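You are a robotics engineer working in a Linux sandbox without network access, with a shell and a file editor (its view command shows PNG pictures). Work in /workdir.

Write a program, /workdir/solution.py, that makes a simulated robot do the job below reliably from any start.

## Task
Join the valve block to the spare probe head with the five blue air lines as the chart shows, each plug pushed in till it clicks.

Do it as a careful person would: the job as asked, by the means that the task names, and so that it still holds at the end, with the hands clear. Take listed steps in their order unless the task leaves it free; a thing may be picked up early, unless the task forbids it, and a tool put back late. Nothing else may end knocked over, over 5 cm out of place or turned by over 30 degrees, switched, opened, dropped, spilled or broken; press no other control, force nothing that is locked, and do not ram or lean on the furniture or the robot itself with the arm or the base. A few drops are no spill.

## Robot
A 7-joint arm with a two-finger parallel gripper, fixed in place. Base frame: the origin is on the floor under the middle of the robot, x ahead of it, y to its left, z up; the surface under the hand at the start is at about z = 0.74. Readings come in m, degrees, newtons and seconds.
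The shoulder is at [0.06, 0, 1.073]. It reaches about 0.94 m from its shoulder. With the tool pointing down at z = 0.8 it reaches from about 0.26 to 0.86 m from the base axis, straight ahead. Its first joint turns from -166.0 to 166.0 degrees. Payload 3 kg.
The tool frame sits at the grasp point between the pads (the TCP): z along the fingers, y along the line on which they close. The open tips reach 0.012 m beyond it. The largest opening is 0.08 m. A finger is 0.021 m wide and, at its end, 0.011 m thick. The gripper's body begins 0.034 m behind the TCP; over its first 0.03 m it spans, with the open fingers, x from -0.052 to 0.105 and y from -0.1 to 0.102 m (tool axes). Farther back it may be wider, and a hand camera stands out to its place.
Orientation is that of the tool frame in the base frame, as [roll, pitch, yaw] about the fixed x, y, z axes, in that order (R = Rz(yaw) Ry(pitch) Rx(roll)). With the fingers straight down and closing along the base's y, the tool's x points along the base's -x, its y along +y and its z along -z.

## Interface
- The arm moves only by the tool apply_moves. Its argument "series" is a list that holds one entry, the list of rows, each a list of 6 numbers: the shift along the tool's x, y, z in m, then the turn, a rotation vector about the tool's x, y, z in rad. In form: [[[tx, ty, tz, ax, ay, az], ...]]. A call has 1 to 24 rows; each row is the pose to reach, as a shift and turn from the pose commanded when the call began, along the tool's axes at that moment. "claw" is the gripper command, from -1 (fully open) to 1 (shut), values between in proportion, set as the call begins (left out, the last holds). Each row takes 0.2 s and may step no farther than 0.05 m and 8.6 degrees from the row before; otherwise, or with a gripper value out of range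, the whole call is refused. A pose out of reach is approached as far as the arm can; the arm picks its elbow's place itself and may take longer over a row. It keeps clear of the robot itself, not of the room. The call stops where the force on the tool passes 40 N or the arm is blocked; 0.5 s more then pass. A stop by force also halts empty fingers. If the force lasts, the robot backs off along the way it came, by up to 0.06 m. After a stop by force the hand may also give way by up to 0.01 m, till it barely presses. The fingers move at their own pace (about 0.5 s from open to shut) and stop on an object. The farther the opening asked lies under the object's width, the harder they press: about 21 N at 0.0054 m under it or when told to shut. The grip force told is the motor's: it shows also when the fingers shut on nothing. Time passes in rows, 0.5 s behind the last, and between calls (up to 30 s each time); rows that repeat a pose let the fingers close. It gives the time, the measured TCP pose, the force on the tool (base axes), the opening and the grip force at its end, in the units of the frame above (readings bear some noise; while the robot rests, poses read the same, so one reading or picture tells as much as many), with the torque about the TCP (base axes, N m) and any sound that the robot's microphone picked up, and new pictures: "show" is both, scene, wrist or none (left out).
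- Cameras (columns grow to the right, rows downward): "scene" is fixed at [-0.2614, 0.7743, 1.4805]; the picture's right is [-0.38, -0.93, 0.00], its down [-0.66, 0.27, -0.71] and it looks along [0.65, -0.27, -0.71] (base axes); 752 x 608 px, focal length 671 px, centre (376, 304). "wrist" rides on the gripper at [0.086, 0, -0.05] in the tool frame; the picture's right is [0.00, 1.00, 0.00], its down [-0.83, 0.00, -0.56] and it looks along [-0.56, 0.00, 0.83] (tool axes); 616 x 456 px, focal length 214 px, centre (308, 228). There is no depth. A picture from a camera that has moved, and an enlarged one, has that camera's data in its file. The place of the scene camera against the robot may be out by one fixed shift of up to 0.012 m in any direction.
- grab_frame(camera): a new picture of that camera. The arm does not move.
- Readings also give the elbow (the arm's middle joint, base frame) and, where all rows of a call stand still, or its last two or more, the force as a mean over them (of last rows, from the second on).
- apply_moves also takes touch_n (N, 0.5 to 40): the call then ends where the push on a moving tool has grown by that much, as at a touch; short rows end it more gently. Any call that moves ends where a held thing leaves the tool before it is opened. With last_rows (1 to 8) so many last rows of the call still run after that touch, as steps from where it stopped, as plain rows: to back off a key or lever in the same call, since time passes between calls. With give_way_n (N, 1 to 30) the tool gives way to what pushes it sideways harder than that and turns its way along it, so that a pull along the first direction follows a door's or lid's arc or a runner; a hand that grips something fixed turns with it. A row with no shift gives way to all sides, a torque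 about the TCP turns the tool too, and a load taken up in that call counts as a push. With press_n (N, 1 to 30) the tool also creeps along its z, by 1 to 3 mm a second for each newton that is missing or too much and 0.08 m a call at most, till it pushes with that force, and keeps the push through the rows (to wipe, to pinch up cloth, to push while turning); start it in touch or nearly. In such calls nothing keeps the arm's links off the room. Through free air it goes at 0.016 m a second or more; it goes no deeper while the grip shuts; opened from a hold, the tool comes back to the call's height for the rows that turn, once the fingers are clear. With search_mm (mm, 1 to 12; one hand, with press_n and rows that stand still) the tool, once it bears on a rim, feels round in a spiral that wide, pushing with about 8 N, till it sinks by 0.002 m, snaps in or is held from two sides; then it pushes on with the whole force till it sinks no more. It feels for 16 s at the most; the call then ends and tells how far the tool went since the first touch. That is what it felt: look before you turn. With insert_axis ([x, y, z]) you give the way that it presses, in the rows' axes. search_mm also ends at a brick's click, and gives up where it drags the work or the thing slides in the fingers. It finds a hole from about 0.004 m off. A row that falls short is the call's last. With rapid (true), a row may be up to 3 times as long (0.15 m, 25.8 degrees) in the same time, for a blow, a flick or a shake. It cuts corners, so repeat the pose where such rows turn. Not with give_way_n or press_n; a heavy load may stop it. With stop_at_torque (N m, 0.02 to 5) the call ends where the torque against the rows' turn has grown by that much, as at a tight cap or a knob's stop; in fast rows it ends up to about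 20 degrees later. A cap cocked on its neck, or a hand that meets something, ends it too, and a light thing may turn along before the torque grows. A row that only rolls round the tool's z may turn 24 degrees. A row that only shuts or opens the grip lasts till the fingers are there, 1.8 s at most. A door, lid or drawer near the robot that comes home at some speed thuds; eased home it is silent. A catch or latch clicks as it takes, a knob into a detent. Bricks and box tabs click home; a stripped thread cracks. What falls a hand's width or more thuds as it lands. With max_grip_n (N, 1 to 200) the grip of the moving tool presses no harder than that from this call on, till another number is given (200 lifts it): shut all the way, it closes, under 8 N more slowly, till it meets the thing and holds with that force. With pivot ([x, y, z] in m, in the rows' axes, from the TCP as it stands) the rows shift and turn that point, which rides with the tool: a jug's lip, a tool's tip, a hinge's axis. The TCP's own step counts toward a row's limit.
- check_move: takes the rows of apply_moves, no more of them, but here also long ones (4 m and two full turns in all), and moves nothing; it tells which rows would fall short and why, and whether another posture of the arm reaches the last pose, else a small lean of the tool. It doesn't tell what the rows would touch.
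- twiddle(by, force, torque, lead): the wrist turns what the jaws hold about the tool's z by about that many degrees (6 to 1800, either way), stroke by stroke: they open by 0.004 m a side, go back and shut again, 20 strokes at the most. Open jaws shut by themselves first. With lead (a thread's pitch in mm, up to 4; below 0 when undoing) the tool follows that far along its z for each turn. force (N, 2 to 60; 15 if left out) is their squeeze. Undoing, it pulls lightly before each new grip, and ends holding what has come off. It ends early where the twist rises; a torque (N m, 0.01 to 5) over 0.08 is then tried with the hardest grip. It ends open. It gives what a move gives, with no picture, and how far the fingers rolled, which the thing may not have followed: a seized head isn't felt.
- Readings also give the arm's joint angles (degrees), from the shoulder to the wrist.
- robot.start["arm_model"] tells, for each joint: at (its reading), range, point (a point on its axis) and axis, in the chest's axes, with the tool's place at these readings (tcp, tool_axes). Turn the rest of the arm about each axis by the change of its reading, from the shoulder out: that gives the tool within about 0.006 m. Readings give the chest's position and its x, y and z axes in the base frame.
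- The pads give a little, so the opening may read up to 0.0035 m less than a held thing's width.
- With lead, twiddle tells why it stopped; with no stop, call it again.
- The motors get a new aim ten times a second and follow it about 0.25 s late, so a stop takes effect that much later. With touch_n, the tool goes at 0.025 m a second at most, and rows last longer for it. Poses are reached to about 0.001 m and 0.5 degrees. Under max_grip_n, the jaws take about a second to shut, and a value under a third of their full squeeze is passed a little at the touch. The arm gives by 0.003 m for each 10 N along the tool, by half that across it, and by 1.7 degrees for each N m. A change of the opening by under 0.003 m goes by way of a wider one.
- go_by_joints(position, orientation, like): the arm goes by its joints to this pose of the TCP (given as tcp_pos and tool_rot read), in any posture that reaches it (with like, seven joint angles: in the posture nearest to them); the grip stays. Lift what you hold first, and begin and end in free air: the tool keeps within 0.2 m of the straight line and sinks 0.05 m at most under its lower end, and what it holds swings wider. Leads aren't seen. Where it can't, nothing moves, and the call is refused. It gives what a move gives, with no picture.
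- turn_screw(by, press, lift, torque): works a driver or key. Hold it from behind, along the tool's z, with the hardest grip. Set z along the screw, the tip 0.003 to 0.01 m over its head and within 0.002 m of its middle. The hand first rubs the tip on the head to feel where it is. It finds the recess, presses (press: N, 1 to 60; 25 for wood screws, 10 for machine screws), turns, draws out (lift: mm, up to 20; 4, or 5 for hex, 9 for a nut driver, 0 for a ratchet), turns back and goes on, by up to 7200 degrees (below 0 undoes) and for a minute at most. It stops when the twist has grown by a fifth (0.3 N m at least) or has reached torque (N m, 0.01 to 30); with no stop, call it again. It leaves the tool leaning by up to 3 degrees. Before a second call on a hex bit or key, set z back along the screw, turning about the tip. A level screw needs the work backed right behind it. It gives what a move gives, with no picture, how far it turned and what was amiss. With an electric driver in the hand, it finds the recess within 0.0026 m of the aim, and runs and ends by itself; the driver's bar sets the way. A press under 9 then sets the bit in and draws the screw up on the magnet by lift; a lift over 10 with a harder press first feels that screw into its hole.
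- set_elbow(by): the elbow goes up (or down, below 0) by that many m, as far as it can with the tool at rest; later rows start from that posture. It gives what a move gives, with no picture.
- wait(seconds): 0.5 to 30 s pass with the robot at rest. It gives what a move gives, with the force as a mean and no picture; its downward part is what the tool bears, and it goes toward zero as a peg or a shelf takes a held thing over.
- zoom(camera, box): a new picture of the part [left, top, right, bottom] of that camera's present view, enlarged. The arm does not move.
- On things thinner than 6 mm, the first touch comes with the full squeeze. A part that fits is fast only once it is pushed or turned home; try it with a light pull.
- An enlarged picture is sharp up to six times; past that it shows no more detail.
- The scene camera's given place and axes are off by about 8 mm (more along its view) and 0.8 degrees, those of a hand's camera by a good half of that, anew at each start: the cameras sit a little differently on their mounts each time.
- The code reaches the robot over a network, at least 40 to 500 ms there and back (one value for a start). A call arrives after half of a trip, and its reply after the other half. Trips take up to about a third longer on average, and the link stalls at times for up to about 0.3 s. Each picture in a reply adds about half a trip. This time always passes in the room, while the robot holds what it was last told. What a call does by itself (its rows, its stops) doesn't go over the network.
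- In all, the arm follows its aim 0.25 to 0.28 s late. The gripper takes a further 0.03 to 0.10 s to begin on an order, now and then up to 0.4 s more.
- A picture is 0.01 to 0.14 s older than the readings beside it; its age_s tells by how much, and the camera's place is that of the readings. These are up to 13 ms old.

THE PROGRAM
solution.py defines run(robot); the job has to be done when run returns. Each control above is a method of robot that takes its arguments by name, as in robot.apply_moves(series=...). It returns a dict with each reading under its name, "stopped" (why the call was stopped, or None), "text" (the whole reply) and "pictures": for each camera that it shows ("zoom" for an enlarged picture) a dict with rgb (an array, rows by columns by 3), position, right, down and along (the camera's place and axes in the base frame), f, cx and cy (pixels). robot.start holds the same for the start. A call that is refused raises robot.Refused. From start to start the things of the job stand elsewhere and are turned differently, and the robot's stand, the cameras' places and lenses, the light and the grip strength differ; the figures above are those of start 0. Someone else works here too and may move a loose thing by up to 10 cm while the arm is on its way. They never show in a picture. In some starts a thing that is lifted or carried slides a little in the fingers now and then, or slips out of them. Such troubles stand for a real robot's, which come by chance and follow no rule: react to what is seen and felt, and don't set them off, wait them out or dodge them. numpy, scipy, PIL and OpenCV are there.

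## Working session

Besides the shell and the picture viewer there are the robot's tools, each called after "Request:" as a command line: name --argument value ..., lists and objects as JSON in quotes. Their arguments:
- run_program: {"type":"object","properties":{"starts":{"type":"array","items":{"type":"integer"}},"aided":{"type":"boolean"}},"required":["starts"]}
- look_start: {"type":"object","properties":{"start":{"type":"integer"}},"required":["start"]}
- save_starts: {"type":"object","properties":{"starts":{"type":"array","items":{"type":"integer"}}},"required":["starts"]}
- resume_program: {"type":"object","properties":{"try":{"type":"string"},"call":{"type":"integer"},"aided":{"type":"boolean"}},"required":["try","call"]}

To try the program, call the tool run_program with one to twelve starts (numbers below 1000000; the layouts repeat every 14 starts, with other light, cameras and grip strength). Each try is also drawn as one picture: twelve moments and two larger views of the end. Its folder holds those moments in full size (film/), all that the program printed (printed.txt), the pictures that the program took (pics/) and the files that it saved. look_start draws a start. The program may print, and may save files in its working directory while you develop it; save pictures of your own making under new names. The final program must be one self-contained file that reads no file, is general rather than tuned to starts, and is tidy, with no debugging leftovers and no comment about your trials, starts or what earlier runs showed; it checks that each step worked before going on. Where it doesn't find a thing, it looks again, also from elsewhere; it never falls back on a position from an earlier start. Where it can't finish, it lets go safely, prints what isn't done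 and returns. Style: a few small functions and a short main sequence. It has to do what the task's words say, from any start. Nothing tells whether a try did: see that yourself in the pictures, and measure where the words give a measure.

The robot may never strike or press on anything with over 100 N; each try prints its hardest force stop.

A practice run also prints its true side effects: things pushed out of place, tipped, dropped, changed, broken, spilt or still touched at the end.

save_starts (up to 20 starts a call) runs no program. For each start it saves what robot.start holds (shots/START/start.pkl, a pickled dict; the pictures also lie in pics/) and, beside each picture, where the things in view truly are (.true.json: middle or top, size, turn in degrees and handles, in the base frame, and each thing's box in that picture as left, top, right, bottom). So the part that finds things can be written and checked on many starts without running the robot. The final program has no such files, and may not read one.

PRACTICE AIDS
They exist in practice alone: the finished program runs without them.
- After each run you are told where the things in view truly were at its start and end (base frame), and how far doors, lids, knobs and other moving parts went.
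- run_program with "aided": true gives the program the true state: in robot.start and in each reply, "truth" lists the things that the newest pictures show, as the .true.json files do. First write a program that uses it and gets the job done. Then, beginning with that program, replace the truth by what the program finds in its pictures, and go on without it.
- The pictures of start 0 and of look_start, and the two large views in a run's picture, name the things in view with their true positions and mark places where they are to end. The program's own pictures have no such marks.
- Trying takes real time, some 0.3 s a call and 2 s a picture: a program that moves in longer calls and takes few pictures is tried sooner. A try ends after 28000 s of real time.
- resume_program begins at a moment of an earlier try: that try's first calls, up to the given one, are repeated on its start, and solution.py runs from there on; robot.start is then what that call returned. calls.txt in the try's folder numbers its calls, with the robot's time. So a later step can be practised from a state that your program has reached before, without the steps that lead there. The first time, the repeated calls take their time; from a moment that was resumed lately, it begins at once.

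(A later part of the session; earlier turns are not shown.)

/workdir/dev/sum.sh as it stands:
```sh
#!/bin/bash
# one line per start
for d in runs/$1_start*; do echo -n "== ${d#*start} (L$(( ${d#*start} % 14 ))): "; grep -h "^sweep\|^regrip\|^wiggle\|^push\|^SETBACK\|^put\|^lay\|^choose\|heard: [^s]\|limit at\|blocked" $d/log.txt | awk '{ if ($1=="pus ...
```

```bash
cd /workdir && ls && ls dev && sh dev/sum.sh 036 2>&1 | head -80
```

```text
build.py
dev
old
pics
runs
shots
solution.py
src
start0
v
base.py
benches.pkl
cal0.pkl
e1.py
e10.py
e11.py
e2.py
e3.py
e4.py
e5.py
e6.py
e7.py
e8.py
e9.py
fix.py
hooks.py
k2.py
kin.py
lay.py
lib.py
m.py
meas.py
meas2.py
meas3.py
mont.py
resume.py
s.sh
sub.py
sum.sh
t1.py
t2.py
t3.py
t4.py
== 71 (L1): Dl+ D+ Dl-+ D+ Dl+ D+ oput Dl+ DwwvSwvSw+ oput Dl+ D+ ports ABCDE12345
== 73 (L3): Dl+ o[the fingers closed on nothing] oput oput Dr+ Dl+ D+ Dl+ D+ oput Dl+ D+ oput Dl+ D+ ports ABCDE12345
== 74 (L4): Dl+ D+ Dl+ D+ Dl+ D+ Dl+ D+ oput Dl+ D+ ports ABCDE12345
== 75 (L5): Dl+ D+ Dl+ D+ Dl+ D+ oput Dl+ D+ oput Dl+ D+ ports ABCDE12345
== 76 (L6): Dl+ D+ Dl+ D+ Dl+ D+ oput Dl+ D+ oput Dl+ D+ ports ABCDE12345
== 77 (L7): Dl+ D+ Dl+ D+ Dl+ D+ oput Dl+ D+ oput Dl+ D+ ports ABCDE12345
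== 78 (L8): Dl+ Dr+ Dl+ D+ Dl+ D+ oput Dl+ D+ oput Dl+ Dww+ ports ABCDE12345
== 79 (L9): Dl+ o[the plug is not where it was seen] oput o[the fingers closed on nothing] oput oput oput {pop}put Dl+ D+ Dl+ D+ Dl+ D-+ oput Dl+ D+ oput Dl-+ D+ ports ABCDE12345
== 80 (L10): Dl+ D+ Dl+ D+ Dl+ D+ oput Dl+ D+ oput Dl+ D+ ports ABCDE12345
== 81 (L11): oput {thud}oput Dl+ D+ Dl+ D+ Dl+ oput DwvSwvSwwwv[the plug did not click] put D+ Dl+ D+ oput Dl+ D+ ports ABCDE12345
== 83 (L13): Dl+ o[a move fell short (out of reach)] o[the fingers closed on nothing] oput o[the fingers closed on nothing] oput oput {pop}put Dl+ D+ Dl+ D+ Dl+ oput D+ Dl+ D+ oput Dl+ D+ ports ABCDE12345
== 95 (L11): oput Drl+ oput D+ Dl+ D+ Dl+ D+ Dl+ Dw+ oput Dl+ DwwvS+ ports ABCDE12345
```

```bash
cd /workdir && cat src/g_job.py
```

```text
# ---------------------------------------------------------------- handling a plug

def crossing(views, points):
    """Where the views' lines of sight to these points pass closest to each other."""
    across = [np.eye(3) - np.outer(ray, ray) for ray in (unit(p - view.place) for view, p in zip(views, points))]
    return np.linalg.solve(sum(across), sum(a @ p for a, p in zip(across, points)))


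def approach(grasp):
    """The poses by which the hand comes down: high up, aside for a first look, and over the grasp for a second."""
    side = level(grasp[3] + 90)
    side *= np.sign(side @ (Survey.MIDDLE - 0.05 * Y - grasp[:3]))
    aside = shifted(grasp, 0.065 * side + (0.19 if grasp[1] > -0.04 else 0.11) * Z)
    aside[4] = min(aside[4], 30)
    return np.r_[aside[:2], 0.23, aside[3:]], aside, np.r_[grasp[:2], aside[2:]], shifted(grasp, 0.05 * Z)


def close_look(arm, plug, grasp):
    """The plug measured from two sides; the hand ends above the grasp."""
    poses, views, seen = approach(grasp), [], []
    for way in (poses[:2], poses[2:]):
        arm.go(*way, claw=claw_for(OPENING))
        views.append(arm.look(plug.point + 0.01 * plug.axis, 0.042))
        seen.append([found for found in spot_plugs(views[-1], plug.point, 0.018, 0.018) if found.axis @ plug.axis > 0.7])
        if not seen[-1]:
            raise Setback("the plug is not where it was seen")
    guess = Plug(crossing(views, [found[0].point for found in seen]), seen[1][0].axis)
    free = fit_plug(views, guess, np.array([0.005, 0.005, 0.005, 0.15, 0.15]))
    flat = fit_plug(views, seen[1][0], np.array([0.005, 0.005, 0.0003, 0.15, 0.02]))
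    log("close", *[f[0] for f in seen], guess, free, flat)  # dev
    best = free if LYING_HEIGHT + 0.0015 < free.point[2] < 0.03 and free.score > flat.score else flat
    if best.score < 0.4:
        raise Setback("the plug is unclear from close by")
    # A plug that stands on its tip gives way to the hand; it is expected half way down.
    sag = np.clip(0.5 * TIP * best.axis[2], min(0.5 * (LYING_HEIGHT - best.point[2]), 0), 0)
    return Plug(best.point + sag * Z, unit(best.axis - sag / TIP * Z))


def is_direct(plug, grasp):
    return np.allclose(grasp, grasp_of(plug))


def pick_up(arm, plug, grasp):
    """Grips the plug, with the grasp moved to where the plug proves to be; returns it in the tool's axes."""
    true, direct = close_look(arm, plug, grasp), is_direct(plug, grasp)
    grasp = grasp_of(true) if direct else above_bench(shifted(grasp, true.point - plug.point))
    arm.go(shifted(grasp, 0.021 * Z), step=0.015)
    arm.creep(shifted(grasp, 0.017 * Z))
    arm.move(shifted(arm.aim, (grasp - arm.pose)[:3]), step=0.0015, touch_n=4)
    if arm.pose[2] > grasp[2] + 0.004:
        raise Setback("the fingers do not get down beside the plug")
    arm.open_to(0)
    if direct and arm.gap > 0.0113:  # the pads touch the nut
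        log("regrip", arm.gap)  # dev
        arm.open_to(OPENING)
        arm.nudge(-0.002 * level(grasp[3]))
        arm.open_to(0)
    if arm.gap < 0.0015:
        raise Setback("the fingers closed on nothing")
    axes = axes_of(arm.pose)
    return Plug((true.point - arm.pose[:3]) @ axes * [1, 0, 1], unit(true.axis @ axes * [1, 0, 1]))


def in_hand(arm, held):
    """The held plug, slid along its axis and tilted to where the hand's camera shows it now."""
    if not 0.008 < arm.gap < 0.0135:
        raise Setback("the plug does not sit between the pads")
    axes = axes_of(arm.pose)
    point, axis = arm.pose[:3] + axes @ held.point, axes @ held.axis
    view = arm.look(point + 0.008 * axis, 0.029)
    slides = np.arange(-0.009, 0.0065, 0.00025)
    likeness = plug_likeness(view, point + slides[:, None] * axis, axis[None])[:, 0]
    clear = likeness.max() > max(0.03, 1.5 * likeness[-1])
    slide = np.average(slides, weights=np.maximum(likeness - 0.5 * likeness.max(), 0)) if clear else 0
    log("held", describe(held), "slide", slide * 1000, likeness.max())  # dev
    tilt = tilt_of(arm.look(point + (slide - 0.005) * axis, 0.01), Plug(point + slide * axis, axis))
    now = Plug(held.point + slide * held.axis, turn(Y, tilt - np.clip(tilt, -2, 2)) @ held.axis)
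    if now.point @ held.axis < -0.003 or not 20 < slant_of(now) < 55:
        raise Setback("the plug has slid in the fingers")
    return now


def way_in(held, port, azimuth):
    """The poses by which the plug comes down over the port, and those by which the hand leaves."""
    hover = upright(held, port + 0.012 * Z, azimuth)
    seated = shifted(hover, -0.021 * Z)
    clear = shifted(seated, 0.035 * level(azimuth) + 0.018 * Z)
    away = pose_at(clear[:3] + 0.03 * level(azimuth) + 0.1 * Z, azimuth, -15)
    return [shifted(hover, 0.045 * Z), hover], [seated, clear, away]


def push_home(arm, held, spot, azimuth, force):
    """Pushes the plug down at this spot, with up to this force in the port; returns whether it sank in and clicked."""
    def clicked():
        return arm.heard("snap") > snaps

    level_with_rim, snaps = upright(held, spot, azimuth), arm.heard("snap")
    arm.go(shifted(level_with_rim, 0.009 * Z))
    for height in (0.006, 0.0035, 0.001):
        arm.creep(shifted(level_with_rim, height * Z))
    for _ in range(8):
        arm.nudge(-0.003 * Z)
        sunk = level_with_rim[2] - arm.pose[2] > 0.0022
        if sunk and not clicked() and arm.force[2] > 13:
            log("wiggle")  # dev
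            arm.look(spot + 0.012 * Z, 0.04)  # dev
            arm.run_rows([shifted(arm.aim, 0.0017 * level(angle)) for angle in np.arange(0.0, 540, 45)] + [arm.aim] * 3)
        if arm.force[2] > (force if sunk and not clicked() else 8):
            break
    off = (arm.pose - level_with_rim)[:3] * 1000  # dev
    log("push", round(off @ level(azimuth), 1), round(off @ level(azimuth + 90), 1), round(off[2], 1), round(arm.force[2], 1), clicked())  # dev
    return sunk, clicked()


def sweep_in(arm, held, port, azimuth, start):
    """Brings the plug in anew, low over the port from this far in front, to push aside a hose that lies in its way."""
    above, low = (upright(held, port + height * Z, azimuth) for height in (0.055, 0.007))
    shift = start * level(azimuth)
    arm.move(above, shifted(above, shift), shifted(low, shift), low, step=0.01, touch_n=5)
    arm.go(way_in(held, port, azimuth)[0][-1], step=0.01)


def insert(arm, held, port, azimuth):
    """Stands the held plug in the port, pushes it in till it clicks and lets go."""
    spots, sweeps = list(port + TRIALS @ level(azimuth + np.array([0, 90]))), [0.05, -0.02]
    arm.go(*way_in(held, port, azimuth)[0], step=0.02)
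    while True:
        held = in_hand(arm, held)
        log("trial", *np.round(TRIALS[-len(spots)] * 1000, 1))  # dev
        sunk, clicked = push_home(arm, held, spots[0], azimuth, 13 if sweeps else 19)
        if clicked:
            break
        arm.go(np.r_[arm.aim[:2], upright(held, port + 0.01 * Z, azimuth)[2], arm.aim[3:]], step=0.004)
        if sunk and sweeps:
            log("sweep")  # dev
            sweep_in(arm, held, port, azimuth, sweeps.pop(0))
        elif not sunk and len(spots) > 1:
            del spots[0]
        else:
            raise Setback("the plug did not click")
    arm.nudge((arm.force[2] - 2) / 2200 * Z)
    seated = Plug(np.r_[port[:2], (arm.pose[:3] + axes_of(arm.pose) @ held.point)[2]], -Z)  # dev
    tilt_of(arm.look(seated.point + 0.005 * Z, 0.01), seated)  # dev
    arm.open_to(OPENING)
    _, clear, away = way_in(held, port, azimuth)[1]
    arm.move(clear, step=0.005, touch_n=5)
    arm.move(away, step=0.015)


def pull_out(arm, port, azimuth):
    """Grips the plug that stands in the port and draws it out; returns it in the tool's axes."""
    held = Plug(np.array([-0.005, 0.0, 0.009]), unit(X + Z))
    down, (seated, clear, away) = way_in(held, port, azimuth)
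    arm.go(REST, claw=claw_for(OPENING))
    arm.go(away, clear, step=0.02)
    arm.creep(clear)
    arm.go(shifted(arm.aim, (seated - arm.pose)[:3]), step=0.003, touch_n=6)
    arm.open_to(0)
    arm.move(down[0], step=0.003)
    if arm.gap < 0.008:
        raise Setback("the plug stays in its port")
    return held


# ---------------------------------------------------------------- the job

def times_near(points, point):
    return sum(np.linalg.norm(point - other) < 0.03 for other in points)


class Job:
    """What is plugged in and what is held, and the steps that join two ports."""

    def __init__(self, arm, ports):
        self.arm, self.ports, self.filled = arm, ports, {}
        self.held = self.taken = self.grip = self.before = self.tail = self.course = self.clutter = self.anchor = None
        self.failed, self.caught, self.left, self.setbacks, self.tail_tries = [], [], [], 0, 0

    @property
    def boxes(self):
        return FIXTURE + [(self.ports[k] - [0.008, 0.008, 0], self.ports[k] + [0.008, 0.008, 0.04]) for k in self.filled]

    def survey(self, behind):
        """Looks over the mat, after each setback from another side, and if asked also behind the valve block."""
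        def halves(y):
            return [self.arm.look(patch(np.array([x, y, 0]), X, Y, 0.15, 0.075, 0.075).reshape(-1, 3), 0.015) for x in (-0.15, 0.15)]

        aside = (0, 0.05, -0.05)[self.setbacks % 3]
        self.arm.hover(viewpoint(np.array([aside, -0.045, 0.0]), 0.30, FRONT, 18), claw=-1)
        views = halves(-0.2)
        if behind:
            self.arm.move(viewpoint(np.array([aside, 0.085, 0.0]), 0.35 if self.filled else 0.31, FRONT, 22))
        return Survey(views + halves(-0.02), self.boxes)

    def choose(self, mat, worths):
        """The plug that is best taken next and a grasp for it; one that lies badly is only moved."""
        boxes, choices = self.boxes + SURROUNDINGS, []
        for plug, worth in worths:
            clutter = mat.clutter(plug, lifted=False)
            clutter = clutter[np.argsort(np.linalg.norm(clutter - plug.point, axis=1))[:900]]
            failed = [grasp for point, grasp in self.failed if np.linalg.norm(point - plug.point) < 0.008]
            for grasp, cost in [(grasp_of(plug), -3), *other_grasps(plug, mat.course(plug))]:
                room, gap = hand_room(grasp, boxes), room_among(clutter, grasp)
                if room > 0.004 and grasp[2] < plug.point[2] + 0.016:
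                    merit = 50 * min(room, 0.02) + 1000 * min(gap, 0.0035) + 100 * min(gap, 0.01) - cost
                    repeats = sum(np.sum(axes_of(grasp) * axes_of(old)) > 2.85 for old in failed)
                    choices.append((worth + merit - 1.5 * len(failed) - 2 * repeats, plug, grasp))
                    if cost < 0 and merit > 7 and not failed:
                        break
        for value, plug, grasp in sorted(choices, key=lambda choice: -choice[0])[:100]:
            if self.arm.reaches(*approach(grasp), grasp):
                log("choose", plug, "direct" if is_direct(plug, grasp) else grasp, value)  # dev
                return plug, grasp
        raise Setback("no plug lies where it can be taken")

    def take(self, mat, worths, anchor=None):
        """Picks up the best of these plugs; returns whether it is held so that it can be pushed in."""
        plug, grasp = self.choose(mat, worths)
        self.course, self.clutter = mat.course(plug), mat.clutter(plug, lifted=True)
        self.anchor = self.course[:40][-1] if anchor is None else anchor
        self.failed.append((plug.point, grasp))
        self.held = pick_up(self.arm, plug, grasp)
        self.taken, self.grip = plug, self.arm.aim
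        self.draw(shifted(self.grip, 0.03 * Z))
        self.failed.pop()
        return is_direct(plug, grasp) and 0.009 < self.arm.gap < 0.0128

    def draw(self, *waypoints):
        """Moves the held line with a light pull; one that holds fast is laid back where it was taken."""
        self.arm.move(*waypoints, step=0.01, touch_n=5 + 3 * times_near(self.caught, self.taken.point))
        if "force" in (self.arm.reply["stopped"] or ""):
            self.caught.append(self.taken.point)
            self.set_down(self.grip)
            raise Setback("the line is caught")
        if self.arm.gap < 0.0015:
            raise Setback("the line has slipped out of the fingers")

    def put_down(self):
        """Lays the held plug on a clear place, pointing away from its anchor; a line that has none is laid along the mat."""
        def merit(place):
            room = clearness(place, self.clutter, here) + min(leeway(place, self.boxes), 0.012)
            return room - 0.01 * times_near(self.left, place.point)

        arm, here, places = self.arm, self.arm.pose[:3], []
        lead = np.clip(here[2], 0.06, 0.17) * Z
        self.left.append(self.taken.point)
        if self.anchor is not None:
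            skew = wrapped(azimuth_of(self.taken.axis) - azimuth_of(self.taken.point - self.anchor))
            places = places_around(self.anchor, (-200, 20), np.clip(skew, SKEW, -SKEW), self.boxes)
        if not places:
            places, lead = places_around(-0.15 * Y, (-16, 13), 0, FIXTURE), 0.35 * Z - 0.25 * X
        for self.tail in sorted(places, key=merit, reverse=True)[:80]:
            pose, regrasp = lying(self.held, self.tail), grasp_of(self.tail)
            if (hand_room(pose, self.boxes + SURROUNDINGS) > 0.004
                    and arm.reaches(shifted(pose, lead), pose, *approach(regrasp), regrasp)):
                break
        else:
            self.tail, pose = self.taken, self.grip
        log("put", self.tail, lead)  # dev
        self.draw(np.r_[here[:2], max(here[2], min(pose[2] + lead[2], 0.19)), arm.aim[3:]], shifted(pose, lead))
        self.set_down(pose)

    def set_down(self, pose):
        self.arm.move(shifted(pose, 0.012 * Z), step=0.01, touch_n=6)
        self.arm.move(np.r_[self.arm.aim[:2], pose[2], self.arm.aim[3:]], step=0.002, touch_n=4)
        self.let_go()

    def let_go(self):
        self.arm.open_to(OPENING)
        self.held = None
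        self.arm.rise(0.2)

    def take_line(self, port):
        """Picks up a free line: first one that lies on the fixture or at the edge, then one that frees the most room."""
        def worth(plug):
            course, clutter = mat.course(plug), mat.clutter(plug, lifted=True)
            urgent = 9 * (max(course[:, 1].max(), plug.point[1]) > -0.005) + 3 * (plug.point[1] < -0.25)
            room = max(clearness(place, clutter, port - 0.18 * Y) for place in places[::2])
            return plug.score + urgent + 150 * room - 20 * min(times_near(self.caught, plug.point), 1)

        mat = self.before = self.survey(behind=not self.filled or self.setbacks > 0)
        places = places_around(port, BEARINGS, SKEW, self.boxes)
        troubles = self.caught + [point for point, _ in self.failed]
        free = [plug for plug in mat.plugs if len(mat.course(plug)) > 4 and times_near(troubles, plug.point) < 6]
        return self.take(mat, [(plug, worth(plug)) for plug in free])

    def lift_line(self):
        """Raises the held line over its middle, or as near there as the arm reaches, till it hangs free over the mat."""
        middle = np.clip(self.course.mean(0), [-0.1, -0.18, 0], [0.1, 0.06, 0]) + 0.25 * Z
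        top = pose_at([0, -0.15, 0.385], self.arm.aim[3], 45)
        ways = [[pose_at(middle + share * (top[:3] - middle), top[3], lean), np.r_[top[:4], lean, 0]]
                for share, lean in product((0, 0.3, 0.6), (45, 25))]
        self.anchor = None
        self.draw(*self.arm.first_in_reach(ways))

    def plug_valve(self, valve):
        """Lays the far end of the hanging line ready on the mat and pushes its near end into the valve."""
        arm, port = self.arm, self.ports[valve]
        places = places_around(port, BEARINGS, SKEW, self.boxes)
        for self.tail in sorted(places, key=lambda place: -clearness(place, self.clutter, port - 0.18 * Y))[:60]:
            out = azimuth_of(self.tail.axis) - SKEW
            hang = pose_at(self.tail.point * [1, 1, 0] + 0.081 * level(out - 48) + 0.385 * Z, out - 70, 45)
            lay = [shifted(hang, -0.075 * Z), pose_at(hang[:3] + 0.12 * level(out + 146) - 0.165 * Z, out - 50, 40),
                   pose_at(port * [1, 1, 0] + 0.05 * level(out - 30) + 0.16 * Z, out - 30, 10)]
            down, leave = way_in(self.held, port, out - 30)
            if (room_among(self.clutter, leave[0]) > 0.002 and hand_room(leave[0], FIXTURE[2:]) > 0.008
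                    and arm.reaches(hang, *lay, *down, *leave, *approach(grasp_of(self.tail)), grasp_of(self.tail))):
                break
        else:
            raise Setback("no place for the far end is in reach")
        log("lay", self.tail, clearness(self.tail, self.clutter, self.tail.point))  # dev
        arm.go(hang, step=0.02)
        arm.note(arm.robot.wait(seconds=2), arm.aim)
        arm.go(*lay, step=0.02)
        insert(arm, self.held, port, out - 30)
        self.held, self.filled[valve], self.tail_tries = None, out - 30, 0

    def take_tail(self, port):
        """Picks up the plug at the far end of the line that stands in this port."""
        def signs(plug):
            expected = np.linalg.norm(plug.point - self.tail.point) < 0.07 and plug.axis @ self.tail.axis > 0.5
            new = all(np.linalg.norm(plug.point - old.point) > 0.012 or plug.axis @ old.axis < 0.8 for old in self.before.plugs)
            log("signs", plug, expected, new, mat.leads_to(plug, port), len(mat.course(plug)))  # dev
            return int(expected) + new + mat.leads_to(plug, port) + 0.1 * plug.score

        self.tail_tries += 1
        mat = self.survey(behind=False)
        best = max((plug for plug in mat.plugs if np.linalg.norm(plug.point - port) < HOSE), key=signs, default=None)
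        if best is None or signs(best) < 2:
            self.tail_tries += 1
            raise Setback("the line's far end is not in view")
        self.tail = best
        return self.take(mat, [(best, 0)], port)

    def plug_probe(self, valve, probe):
        """Pushes the held end of the valve's line into the probe."""
        arm, port = self.arm, self.ports[probe]
        between = (port + self.ports[valve]) / 2 * X - 0.1 * Y + 0.2 * Z
        for azimuth in FRONT + np.array([-15, -30, 0, -45, 15]):
            ready = [pose_at(between, azimuth, 25), upright(self.held, port + 0.06 * Z + 0.05 * level(azimuth), azimuth)]
            if arm.reaches(*ready, *sum(way_in(self.held, port, azimuth), [])):
                break
        arm.go(*ready, step=0.025)
        insert(arm, self.held, port, azimuth)
        self.held, self.filled[probe] = None, azimuth

    def start_over(self, port):
        """Takes the line out of this port and lays it on the mat again."""
        self.held, self.anchor = pull_out(self.arm, self.ports[port], self.filled[port]), None
        del self.filled[port]
        self.recover()

    def advance(self, valve, probe):
        """Does the next step toward joining these two ports."""
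        if probe in self.filled or (valve in self.filled and self.tail_tries >= 6):
            self.start_over(probe if probe in self.filled else valve)
        elif valve not in self.filled and self.take_line(self.ports[valve]):
            self.lift_line()
            self.plug_valve(valve)
        elif valve in self.filled and self.take_tail(self.ports[valve]):
            self.plug_probe(valve, probe)
        else:
            self.put_down()

    def recover(self):
        """Gets the hand empty and clear."""
        if self.arm.aim[4] < -30:
            self.arm.move(shifted(self.arm.aim, 0.05 * Z + 0.05 * level(self.arm.aim[3])), step=0.01)
        try:
            if self.held is not None and self.arm.gap > 0.0015:
                return self.put_down()
        except Setback as why:
            print(f"While laying a line down: {why}.")
        self.let_go()

    def check_ports(self):
        """Forgets the plugs that have come out again."""
        self.arm.move(REST)
        self.arm.hover(viewpoint(self.ports[7] - 0.03 * Y, 0.26, FRONT, 35))
        view = self.arm.look(self.ports, 0.02)
        self.filled = {k: azimuth for k, azimuth in self.filled.items() if not is_open(view, self.ports[k])}
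        log("ports", "".join(PORT_NAMES[k] for k in range(10) if not is_open(view, self.ports[k])))  # dev

    def joined(self, pair):
        return all(port in self.filled for port in pair)

    def join(self, pair):
        """Joins two ports with a line; returns whether that was done."""
        self.setbacks, self.left = 0, []
        for _ in range(16):
            try:
                self.advance(*pair)
            except (Setback, self.arm.robot.Refused) as why:
                print(f"Line {name_of(pair)}: {why}.")
                log("SETBACK", str(why))  # dev
                shot(self.arm)  # dev
                self.setbacks += 1
                self.recover()
            if self.joined(pair):
                return True
        return False


def name_of(pair):
    return "-".join(PORT_NAMES[port] for port in pair)


def join_all(job, pairs):
    """Joins the pairs in turn, a line that has come loose first; returns those left undone."""
    undone = pairs
    for _ in range(len(pairs) + 3):
        if not undone or not job.join(max(undone, key=lambda pair: sum(port in job.filled for port in pair))):
            break
        job.check_ports()
        undone = [pair for pair in pairs if not job.joined(pair)]
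    return undone


def run(robot):
    arm = Arm(robot)
    try:
        ports = find_bench(arm)
        chart = read_chart(arm)
    except (Setback, robot.Refused) as why:
        print(f"Not done, no line is joined: {why}.")
        return
    undone = join_all(Job(arm, ports), list(enumerate(chart))[::-1])
    arm.move(REST)
    shot(arm, "done")  # dev
    print(f"Not done: {', '.join(map(name_of, undone))}." if undone else "All five lines are joined.")
```

```bash
cd /workdir && cat src/a_head.py src/b_view.py src/c_arm.py
```

```text
"""Joins the valve block to the probe head with the five air lines, as the chart shows.

Work is done in the bench frame: its origin lies on the bench under the middle valve,
x runs along the valves, y toward the probe head and z up. Lengths are in metres and
angles in degrees. A tool pose is [x, y, z, azimuth, lean, roll]: the hand's camera is on
the side of the azimuth, and the fingers lean that way from straight down.
"""
from dataclasses import dataclass
from itertools import product

import cv2
import numpy as np
from scipy import ndimage
from scipy.optimize import least_squares, linear_sum_assignment
from scipy.spatial import cKDTree
from scipy.spatial.transform import Rotation

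X, Y, Z = np.eye(3)
BENCH_HEIGHT = 0.74
PORT_NAMES = "ABCDE12345"
PORTS = np.array([[0.048 * k, 0.0, 0.036] for k in range(-2, 3)]
                 + [[0.064 * k, 0.095, 0.112] for k in range(-2, 3)])
RING_RADIUS = 0.008

# A plug is placed by its grip point, on its axis in the black sleeve.
# Pieces of its outline: what lies inside, from and to where along the axis, at which radius,
# from and to which angle off the line of sight, and whether it faces the tip (1), the hose (-1) or aside.
OUTLINE = ([(kind, along, radius, (angle, angle), 0) for angle in (-87, 87) for kind, along, radius in (
    ("blue", (-0.0082, -0.0062), 0.0055), ("dark", (-0.004, 0.0005), 0.0059),
    ("dark", (0.0010, 0.0055), 0.0059), ("metal", (0.022, 0.026), 0.0023))]
    + [("blue", (-0.005, -0.005), 0.0059, (a - 10, a + 10), 1) for a in (-52, -26, 0, 26, 52)]
    + [("blue", (-0.0089, -0.0089), 0.0055, (a - 15, a + 15), -1) for a in (-50, 50)]
    + [("dark", (0.0071, 0.0071), 0.0068, (-30, 30), 1), ("metal", (0.0287, 0.0287), 0.0004, (-90, 90), 1)])
TIP, LYING_HEIGHT, HOSE = 0.029, 0.0063, 0.31
RIM_BIAS = 2.5  # the sleeve's rounded rim makes a plug look tilted by this much

CAMERA_PLACE = np.array([0.086, 0.0, -0.05])
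CAMERA_AXES = np.array([[0.0, 1.0, 0.0], [-0.827, 0.0, -0.562], [-0.562, 0.0, 0.827]])
CAMERA_TILT = 34.2
FRONT = -90.0
REST = np.array([0, -0.14, 0.3, FRONT, 0, 0])
OPENING = 0.022
# The bearings from a valve at which a line's far end is laid down, and how far its plug then points off them.
BEARINGS, SKEW = (-112, -56), -33
# Where the tip is tried on a port: nearer to the hand, and aside.
TRIALS = np.array([(0, 0), (-2.8, 0), (2.8, 0), (-5.5, -0.7), (5.5, 0.7), (-1.5, 2), (1.5, -2)]) / 1000

# Boxes by two corners: the fixture and what stands around the mat.
FIXTURE = [((-0.127, -0.018, 0), (0.127, 0.037, 0.036)), ((-0.147, -0.013, 0), (0.147, 0.013, 0.008)),
           ((-0.179, 0.08, 0), (0.179, 0.11, 0.113)), ((-0.192, 0.068, 0), (0.192, 0.122, 0.006))]
SURROUNDINGS = [((-1, 0.15, 0), (1, 1, 0.08)), ((-1, 0.19, 0), (1, 1, 0.2)), ((-1, 0.24, 0), (1, 1, 1)),
                ((-1, -0.27, 0), (-0.255, 1, 0.036)), ((-1, -0.02, 0), (-0.25, 1, 0.05)),
                ((0.262, -0.27, 0), (1, 1, 0.036)), ((-1, -0.1, 0), (-0.35, 1, 0.2)), ((0.35, -0.27, 0), (1, 1, 0.16))]
# The hand in the tool's axes, as boxes and how far each is padded: body, camera, wrist and fingers.
HAND = [((-0.02, -0.1, -0.09), (0.02, 0.1, -0.036)), ((0, -0.05, -0.092), (0, 0.05, -0.092)),
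        ((0.085, -0.014, -0.08), (0.109, 0.014, -0.047)), ((0.05, -0.012, -0.08), (0.09, 0.012, -0.05)),
        ((0, 0, -0.28), (0, 0, -0.11)),
        ((-0.0105, -0.026, -0.008), (0.0105, 0.026, 0.012)), ((-0.0105, -0.039, -0.036), (0.0105, 0.039, -0.008))]
PADDING = np.array([0, 0.061, 0, 0, 0.055, 0, 0])


class Setback(Exception):
    """A step did not work out."""


@dataclass
class Plug:
    point: np.ndarray
    axis: np.ndarray
    score: float = 1.0


def unit(v):
    return np.asarray(v, float) / np.linalg.norm(v, axis=-1, keepdims=True)


def level(azimuth):
    """The level direction at this many degrees from x."""
    a = np.radians(azimuth)
    return np.stack([np.cos(a), np.sin(a), np.zeros_like(a)], -1)


def azimuth_of(v):
    return np.degrees(np.arctan2(v[1], v[0]))


def wrapped(angle):
    return (angle + 180) % 360 - 180


def turn(axis, degrees):
    return Rotation.from_rotvec(np.radians(degrees) * np.asarray(axis, float)).as_matrix()


def pose_at(point, azimuth, lean, roll=0.0):
    return np.r_[point, azimuth, lean, roll]


def axes_of(pose):
    return Rotation.from_euler("xyz", [180 + pose[5], -pose[4], pose[3]], degrees=True).as_matrix()


def pose_from(point, axes):
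    roll, pitch, yaw = Rotation.from_matrix(axes).as_euler("xyz", degrees=True)
    return pose_at(point, yaw, -pitch, wrapped(roll - 180))


def shifted(pose, shift):
    return np.r_[pose[:3] + shift, pose[3:]]


def viewpoint(target, distance, azimuth, tilt):
    """The pose in which the hand's camera looks at target, tilted toward azimuth from straight above."""
    pose = pose_at(target, azimuth, CAMERA_TILT - tilt)
    return shifted(pose, -axes_of(pose) @ (CAMERA_PLACE + distance * CAMERA_AXES[2]))


# ---------------------------------------------------------------- pictures

class View:
    """A picture and its camera; axes holds the rows right, down and along."""

    def __init__(self, rgb, place, axes, focal, centre):
        self.rgb, self.place, self.axes, self.focal, self.centre = rgb, place, axes, focal, centre
        colour = rgb.astype(np.float32)
        tint = (colour[..., 2] - colour[..., 0]) / (colour[..., 2] + colour[..., 0] + 20)
        self.tint = tint - np.float32(np.median(np.append(tint[np.abs(tint) < 0.22], 0)))
        self.light = np.percentile(colour.max(2), 60)
        blue = np.clip((self.tint - 0.12) / 0.24, 0, 1)
        dark = np.clip((0.62 - colour.max(2) / self.light) / 0.2, 0, 1) * (1 - blue)
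        self.blue, self.dark = (cv2.GaussianBlur(image.astype(np.float32), (0, 0), 0.6) for image in (blue, dark))

    def project(self, points):
        local = (points - self.place) @ self.axes.T
        return self.centre + self.focal * local[..., :2] / np.maximum(local[..., 2:], 1e-3)

    def on_level(self, pixels, height):
        rays = (pixels - self.centre) / self.focal @ self.axes[:2] + self.axes[2]
        return self.place + rays * (height - self.place[2]) / np.minimum(rays[..., 2:], -1e-3)

    def sample(self, image, points):
        """The image's values at a two-dimensional array of points; 0 outside the picture."""
        pixels = (self.project(points) - 0.5).astype(np.float32)
        return cv2.remap(image, pixels[..., 0], pixels[..., 1], cv2.INTER_LINEAR)


def patch(centre, across, up, half_width, half_height, step):
    """A grid of points in a plane, as rows from the top."""
    a = np.arange(-round(half_width / step), round(half_width / step) + 1) * step
    b = np.arange(round(half_height / step), -round(half_height / step) - 1, -1) * step
    return centre + a[None, :, None] * across + b[:, None, None] * up


def remounted(place, axes, mount):
    """A camera's place and axes after a shift and turn along its own axes."""
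    return place + mount[:3] @ axes, Rotation.from_rotvec(mount[3:]).as_matrix() @ axes


# ---------------------------------------------------------------- the fixture

def ring_response(tint, step):
    """High where a level picture shows a blue ring with no blue in or around it."""
    def around(radius):
        shifts = level(np.arange(0.0, 360, 30))[:, :2] * radius / step
        return np.stack([cv2.warpAffine(tint, np.c_[np.eye(2), s], tint.shape[::-1]) for s in shifts])
    on = around(RING_RADIUS)
    return np.minimum(np.sort(on - around(0.013), 0)[2:8].mean(0), np.sort(on, 0)[3] - cv2.blur(tint, (3, 3)))


def port_row_guesses(peaks, ports):
    """Origins and x axes under which two of the peaks are ports of this row."""
    pitch = ports[1, 0] - ports[0, 0]
    for a in peaks:
        for b in peaks:
            n = round(np.linalg.norm(b - a) / pitch)
            if 2 <= n <= 4 and abs(np.linalg.norm(b - a) - n * pitch) < 0.006:
                axes = turn(Z, azimuth_of(b - a))
                for first in range(5 - n):
                    yield ((a + b) / 2 - axes @ (ports[first] + ports[first + n]) / 2), axes


def find_fixture(view, height, step=0.0015, reach=0.6):
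    """Origin and axes of the bench frame in the view's frame."""
    middle = view.on_level(view.centre, height)
    responses, guesses = [], []
    for ports in (PORTS[:5], PORTS[5:]):
        grid = patch(middle + ports[0, 2] * Z, X, Y, reach, reach, step)
        response = ring_response(view.sample(view.tint, grid), step)
        responses.append(ndimage.maximum_filter(response, 7))
        tops = (response == responses[-1]) & (response > 0.02)
        guesses += port_row_guesses(grid[tops][np.argsort(-response[tops])[:12]], ports)

    def support(guess):
        cells = ((guess[0] + PORTS @ guess[1].T - middle)[:, :2] * [1, -1] + reach) / step
        cells = np.clip(np.round(cells).astype(int), 0, len(responses[0]) - 1)
        found = np.array([responses[k // 5][row, col] for k, (col, row) in enumerate(cells)])
        return np.clip(found / 0.06, 0, 1).sum() + 0.1 * found.sum()

    best = max(guesses, key=support, default=None)
    if best is None or support(best) < 5.5:
        raise Setback("the valve block and the probe head are not in view")
    return best


def ring_pixel(view, port, step=0.00025):
    """Where the picture shows the middle of the ring expected near port, or None."""
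    grid = patch(port, X, Y, 0.023, 0.023, step)
    radius = np.linalg.norm(patch(np.zeros(3), X, Y, 0.012, 0.012, step), axis=2)
    model = np.exp(-((radius - RING_RADIUS) / 0.0012) ** 2).astype(np.float32)
    match = cv2.matchTemplate(view.sample(view.tint, grid), model, cv2.TM_CCOEFF_NORMED)
    if match.max() < 0.72:
        return None
    row, col = ndimage.center_of_mass(np.maximum(match - 0.85 * match.max(), 0))
    return view.project(port + step * ((col - len(match) // 2) * X - (row - len(match) // 2) * Y))


def is_open(view, port):
    """Whether the port shows its dark bore."""
    middles = patch(port, X, Y, 0.002, 0.002, 0.0005).reshape(-1, 1, 3)
    red = view.rgb[..., 0].astype(np.float32)
    bore, rim = (view.sample(red, middles + radius * level(np.arange(0.0, 360, 30))) + 5 for radius in (0.001, 0.005))
    return np.max(np.sort(rim, 1)[:, 2] / bore.max(1)) > 1.7


def calibrate(views):
    """The hand camera's mount error and the true ports, from rings seen in several poses."""
    seen = [(view, k, ring_pixel(view, port)) for view in views for k, port in enumerate(PORTS)]
    seen = [s for s in seen if s[2] is not None]
    if len(seen) < 5 * len(views):
        raise Setback("too few ports are in view")

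    def ports_of(q):
        return np.vstack([PORTS[:5] @ turn(Z, q[9]).T + q[6:9], PORTS[5:] @ turn(Z, q[13]).T + q[10:13]])

    def misfit(q):
        ports, errors = ports_of(q), []
        for view, k, pixel in seen:
            place, axes = remounted(view.place, view.axes, q[:6])
            local = axes @ (ports[k] - place)
            errors += list((view.centre + view.focal * local[:2] / local[2] - pixel) / 0.3)
        return np.r_[errors, q[:3] / 0.004, q[3:6] / 0.008, (q[8] - q[12]) / 0.001]

    fit = least_squares(misfit, np.zeros(14), loss="soft_l1", x_scale=[1e-3] * 9 + [0.1] + [1e-3] * 3 + [0.1])
    log("calibrate", len(seen), np.round(np.std(fit.fun), 2), np.round(fit.x * 1000, 1))  # dev
    if np.median(np.abs(fit.fun)) > 2:
        raise Setback("the views of the ports disagree")
    return fit.x[:6], ports_of(fit.x)


# ---------------------------------------------------------------- the chart

def digits(view, plane):
    """The digits on the five yellow tiles in this plane, from the left, each as a small picture."""
    colour = view.sample(view.rgb, plane).astype(np.float32)
    yellow = view.sample(view.tint, plane) < -0.28
    tiles, count = ndimage.label(ndimage.binary_fill_holes(ndimage.binary_closing(yellow, np.ones((3, 13)))))
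    sizes = np.bincount(tiles.ravel(), minlength=6)[1:]
    largest = np.argsort(-sizes)[:5]
    if count < 5 or sizes[largest[-1]] < 0.4 * sizes[largest[0]]:
        raise Setback("five yellow tiles are not in view")
    pictures = []
    for k in sorted(largest + 1, key=lambda k: np.nonzero(tiles == k)[1].mean()):
        inside = ndimage.binary_erosion(tiles == k, iterations=2)
        ink = inside & (colour.max(2) < 0.62 * np.percentile(colour[inside, 0], 80))
        rows, cols = np.nonzero(ink)
        scale = 8 / max(rows.std(), 1)
        warp = np.array([[scale, 0, 20 - scale * cols.mean()], [0, scale, 20 - scale * rows.mean()]])
        pictures.append(cv2.GaussianBlur(cv2.warpAffine(ink.astype(np.float32), warp, (40, 40)), (0, 0), 1).ravel())
    return np.array(pictures)


def match_digits(chart, labels):
    """For each of the chart's digits, which of the labels it is."""
    likeness = np.nan_to_num(np.corrcoef(chart, labels)[:5, 5:])
    order = linear_sum_assignment(-likeness)[1]
    log("digits", order + 1, np.round(likeness[range(5), order], 2), np.round(np.sort(likeness, 1)[:, -2], 2))  # dev
    if np.sum(likeness.argmax(1) == order) < 4 or np.median(likeness[range(5), order]) < 0.8:
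        raise Setback("the chart's digits are unclear")
    return order


# ---------------------------------------------------------------- the arm

def claw_for(gap):
    return 1 - gap / 0.04


class Arm:
    """The robot, commanded and read in the bench frame."""

    def __init__(self, robot):
        self.robot, self.reply, self.sounds = robot, robot.start, []
        self.lens = robot.start["pictures"]["wrist"]
        self.mount = np.zeros(6)
        self.origin, self.frame = np.zeros(3), np.eye(3)
        self.aim = self.pose

    def shift_frame(self, origin, axes):
        """Takes a new frame, given in the present one."""
        self.origin, self.frame = self.origin + self.frame @ origin, self.frame @ axes
        self.aim = pose_from((self.aim[:3] - origin) @ axes, axes.T @ axes_of(self.aim))

    @property
    def pose(self):
        axes = Rotation.from_euler("xyz", self.reply["tool_rot"], degrees=True).as_matrix()
        return pose_from((self.reply["tcp_pos"] - self.origin) @ self.frame, self.frame.T @ axes)

    @property
    def force(self):
        return np.array(self.reply.get("mean force", self.reply["wrist_force"])) @ self.frame

    @property
    def gap(self):
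        return self.reply["finger_gap"]

    @property
    def trouble(self):
        """Why the last call ended early or fell short, or None."""
        return self.reply["stopped"] or ("out of reach" if "out of reach" in self.reply["text"] else None)

    def unwound(self, pose):
        """The pose with its azimuth counted from the robot's side, so that the wrist stays in its range."""
        home = azimuth_of(-self.origin @ self.frame - pose[:3])
        return np.r_[pose[:3], home + wrapped(pose[3] - home), pose[4:]]

    def series(self, poses):
        """The poses as rows counted from the aim; a turn goes on past half a circle without a jump."""
        axes, twist, rows = axes_of(self.aim), np.zeros(3), []
        for pose in poses:
            short = Rotation.from_matrix(axes.T @ axes_of(pose)).as_rotvec()
            long = short * (1 - 2 * np.pi / max(np.linalg.norm(short), 1e-9))
            twist = short if np.linalg.norm(short - twist) <= np.linalg.norm(long - twist) else long
            rows.append(np.r_[(pose[:3] - self.aim[:3]) @ axes, twist].tolist())
        return [rows]

    def note(self, reply, aim):
        """Takes in a reply; the aim is kept while the tool follows it, as rows count from the aim."""
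        self.reply = reply
        self.sounds += [line for line in reply["text"].splitlines() if line.startswith("heard")]
        miss = self.pose - aim
        miss[3:] = wrapped(miss[3:])
        self.aim = aim + miss * (1 if self.trouble else 0.1 * (np.linalg.norm(self.force) < 3))
        log_reply(self, miss)  # dev

    def run_rows(self, poses, **options):
        self.note(self.robot.apply_moves(series=self.series(poses), **options), poses[-1])
        return self.trouble

    def path(self, waypoints, step, angle=8):
        poses, here = [], self.unwound(self.aim)
        for there in map(self.unwound, waypoints):
            change = np.abs(there - here)
            count = max(np.linalg.norm(change[:3]) / step, (np.hypot(*change[3:5]) + change[5]) / angle, 1)
            poses += list(np.linspace(here, there, int(np.ceil(count)) + 1)[1:])
            here = there
        return poses

    def move(self, *waypoints, step=0.045, **options):
        """Goes through the waypoints; returns why it stopped early, or None."""
        poses = self.path(waypoints, step)
        poses.append(poses[-1])
        for first in range(0, len(poses), 24):
            if self.run_rows(poses[first:first + 24], **options):
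                break
        return self.trouble

    def reaches(self, *waypoints):
        try:
            return "fall short" not in self.robot.check_move(series=self.series(self.path(waypoints, 1.0, 70)))["text"]
        except self.robot.Refused:
            return False

    def first_in_reach(self, ways):
        """The first of the ways that the arm can go, or else the last."""
        return next((way for way in ways[:-1] if self.reaches(*way)), ways[-1])

    def go(self, *waypoints, slack=0.004, **options):
        """A move that has to arrive."""
        if self.move(*waypoints, **options):
            miss = self.pose - waypoints[-1]
            if np.linalg.norm(miss[:3]) > slack or np.abs(wrapped(miss[3:])).max() > 750 * slack:
                raise Setback(f"a move fell short ({self.trouble})")

    def swing(self, position, axes, posture):
        """Goes by the joints to a pose in the base frame, near this posture; returns whether a way was found."""
        orientation = Rotation.from_matrix(axes).as_euler("xyz", degrees=True)
        try:
            self.reply = self.robot.go_by_joints(position=position.tolist(), orientation=orientation.tolist(), like=posture.tolist())
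        except self.robot.Refused as why:  # dev
            log("refused", np.round(posture), str(why)[:80])  # dev
            return False  # dev
        except self.robot.Refused:
            return False
        self.note(self.reply, self.pose)
        return True

    def tool_at(self, posture):
        """The tool's place and axes in the base frame at these joint angles."""
        model = self.robot.start["arm_model"]
        place, axes = np.array(model["tcp"]), np.array(model["tool_axes"]).T
        for point, axis, change in list(zip(model["point"], model["axis"], posture - model["at"]))[::-1]:
            place, axes = point + turn(axis, change) @ (place - point), turn(axis, change) @ axes
        return self.reply["chest position"] + place, axes

    def come_round(self, pose):
        """Brings an arm that lies beyond the mast on its stand round to the pose's side, by standing it upright."""
        here, bearing = np.array(self.reply["joint angles"]), azimuth_of(self.origin + self.frame @ pose[:3])
        aside = here + [33 * np.sign(wrapped(azimuth_of(self.reply["tcp_pos"]) - bearing)), 0, 0, 0, 0, 0, 0]
        postures = [here, aside, [aside[0], -10, aside[2], 25, 0, 30, aside[6]],
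                    [bearing, -10, 0, 25, 0, 30, 0], [bearing, -15, 0, 115, 0, 80, 0]]
        for first, last in zip(postures, postures[1:]):
            for posture in np.linspace(first, last, 4)[1:]:
                self.swing(*self.tool_at(posture), posture)

    def swing_to(self, pose):
        """Goes to a pose in free air, with the elbow up and the wrist amid its range; returns whether it got there."""
        position = self.origin + self.frame @ pose[:3]
        posture = np.array([azimuth_of(position), 10, 0, 115, 0, 65, 0])
        return self.swing(position, self.frame @ axes_of(pose), posture) or (self.reaches(pose) and not self.move(pose))

    def hover(self, pose, **options):
        """Goes to a pose high over the mat, by way of the rest posture if the arm has got twisted."""
        joints = self.reply["joint angles"]
        if abs(joints[2]) > 25 or abs(joints[4]) > 75 or not self.reaches(pose):
            self.move(REST)
            self.swing_to(REST)
        self.move(pose, **options)

    def nudge(self, shift, **options):
        self.run_rows([shifted(self.aim, shift * share) for share in (0.5, 1, 1, 1)], **options)

    def creep(self, pose):
        """A short move that is counted from where the tool truly is."""
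        self.nudge(pose[:3] - self.pose[:3])

    def rise(self, height):
        self.move(shifted(self.aim, max(height - self.aim[2], 0.01) * Z), step=0.02)

    def open_to(self, gap):
        for _ in range(3):
            self.nudge(0 * Z, claw=claw_for(gap))
            if not self.reply["stopped"]:
                break

    def heard(self, sound):
        """How often this sound has been heard so far."""
        return sum(line.count(sound) for line in self.sounds)

    def view_of(self, picture, mount):
        axes = np.array([picture["right"], picture["down"], picture["along"]])
        place, axes = remounted(np.array(picture["position"]), axes, mount)
        return View(picture["rgb"], (place - self.origin) @ self.frame, axes @ self.frame,
                    picture["f"], np.array([picture["cx"], picture["cy"]]))

    def look(self, points, margin):
        """An enlarged picture of these points, with a margin around them, from the hand's camera."""
        size = np.array(self.lens["rgb"].shape[1::-1])
        local = ((np.atleast_2d(points) - self.pose[:3]) @ axes_of(self.pose) - CAMERA_PLACE) @ CAMERA_AXES.T
        spots = np.vstack([(local[:, :2] + s) / np.maximum(local[:, 2:], 0.02) for s in (-margin, margin)])
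        pixels = size / 2 + self.lens["f"] * spots
        box = size * np.clip((np.ptp(pixels, axis=0) / size).max(), 1 / 6, 1)
        corner = np.clip((pixels.min(0) + pixels.max(0) - box) / 2, 0, size - box)
        reply = self.robot.zoom(camera="wrist", box=[int(v) for v in np.r_[corner, corner + box]])
        view = self.view_of(reply["pictures"]["zoom"], self.mount)
        record(self, view, reply)  # dev
        return view
```

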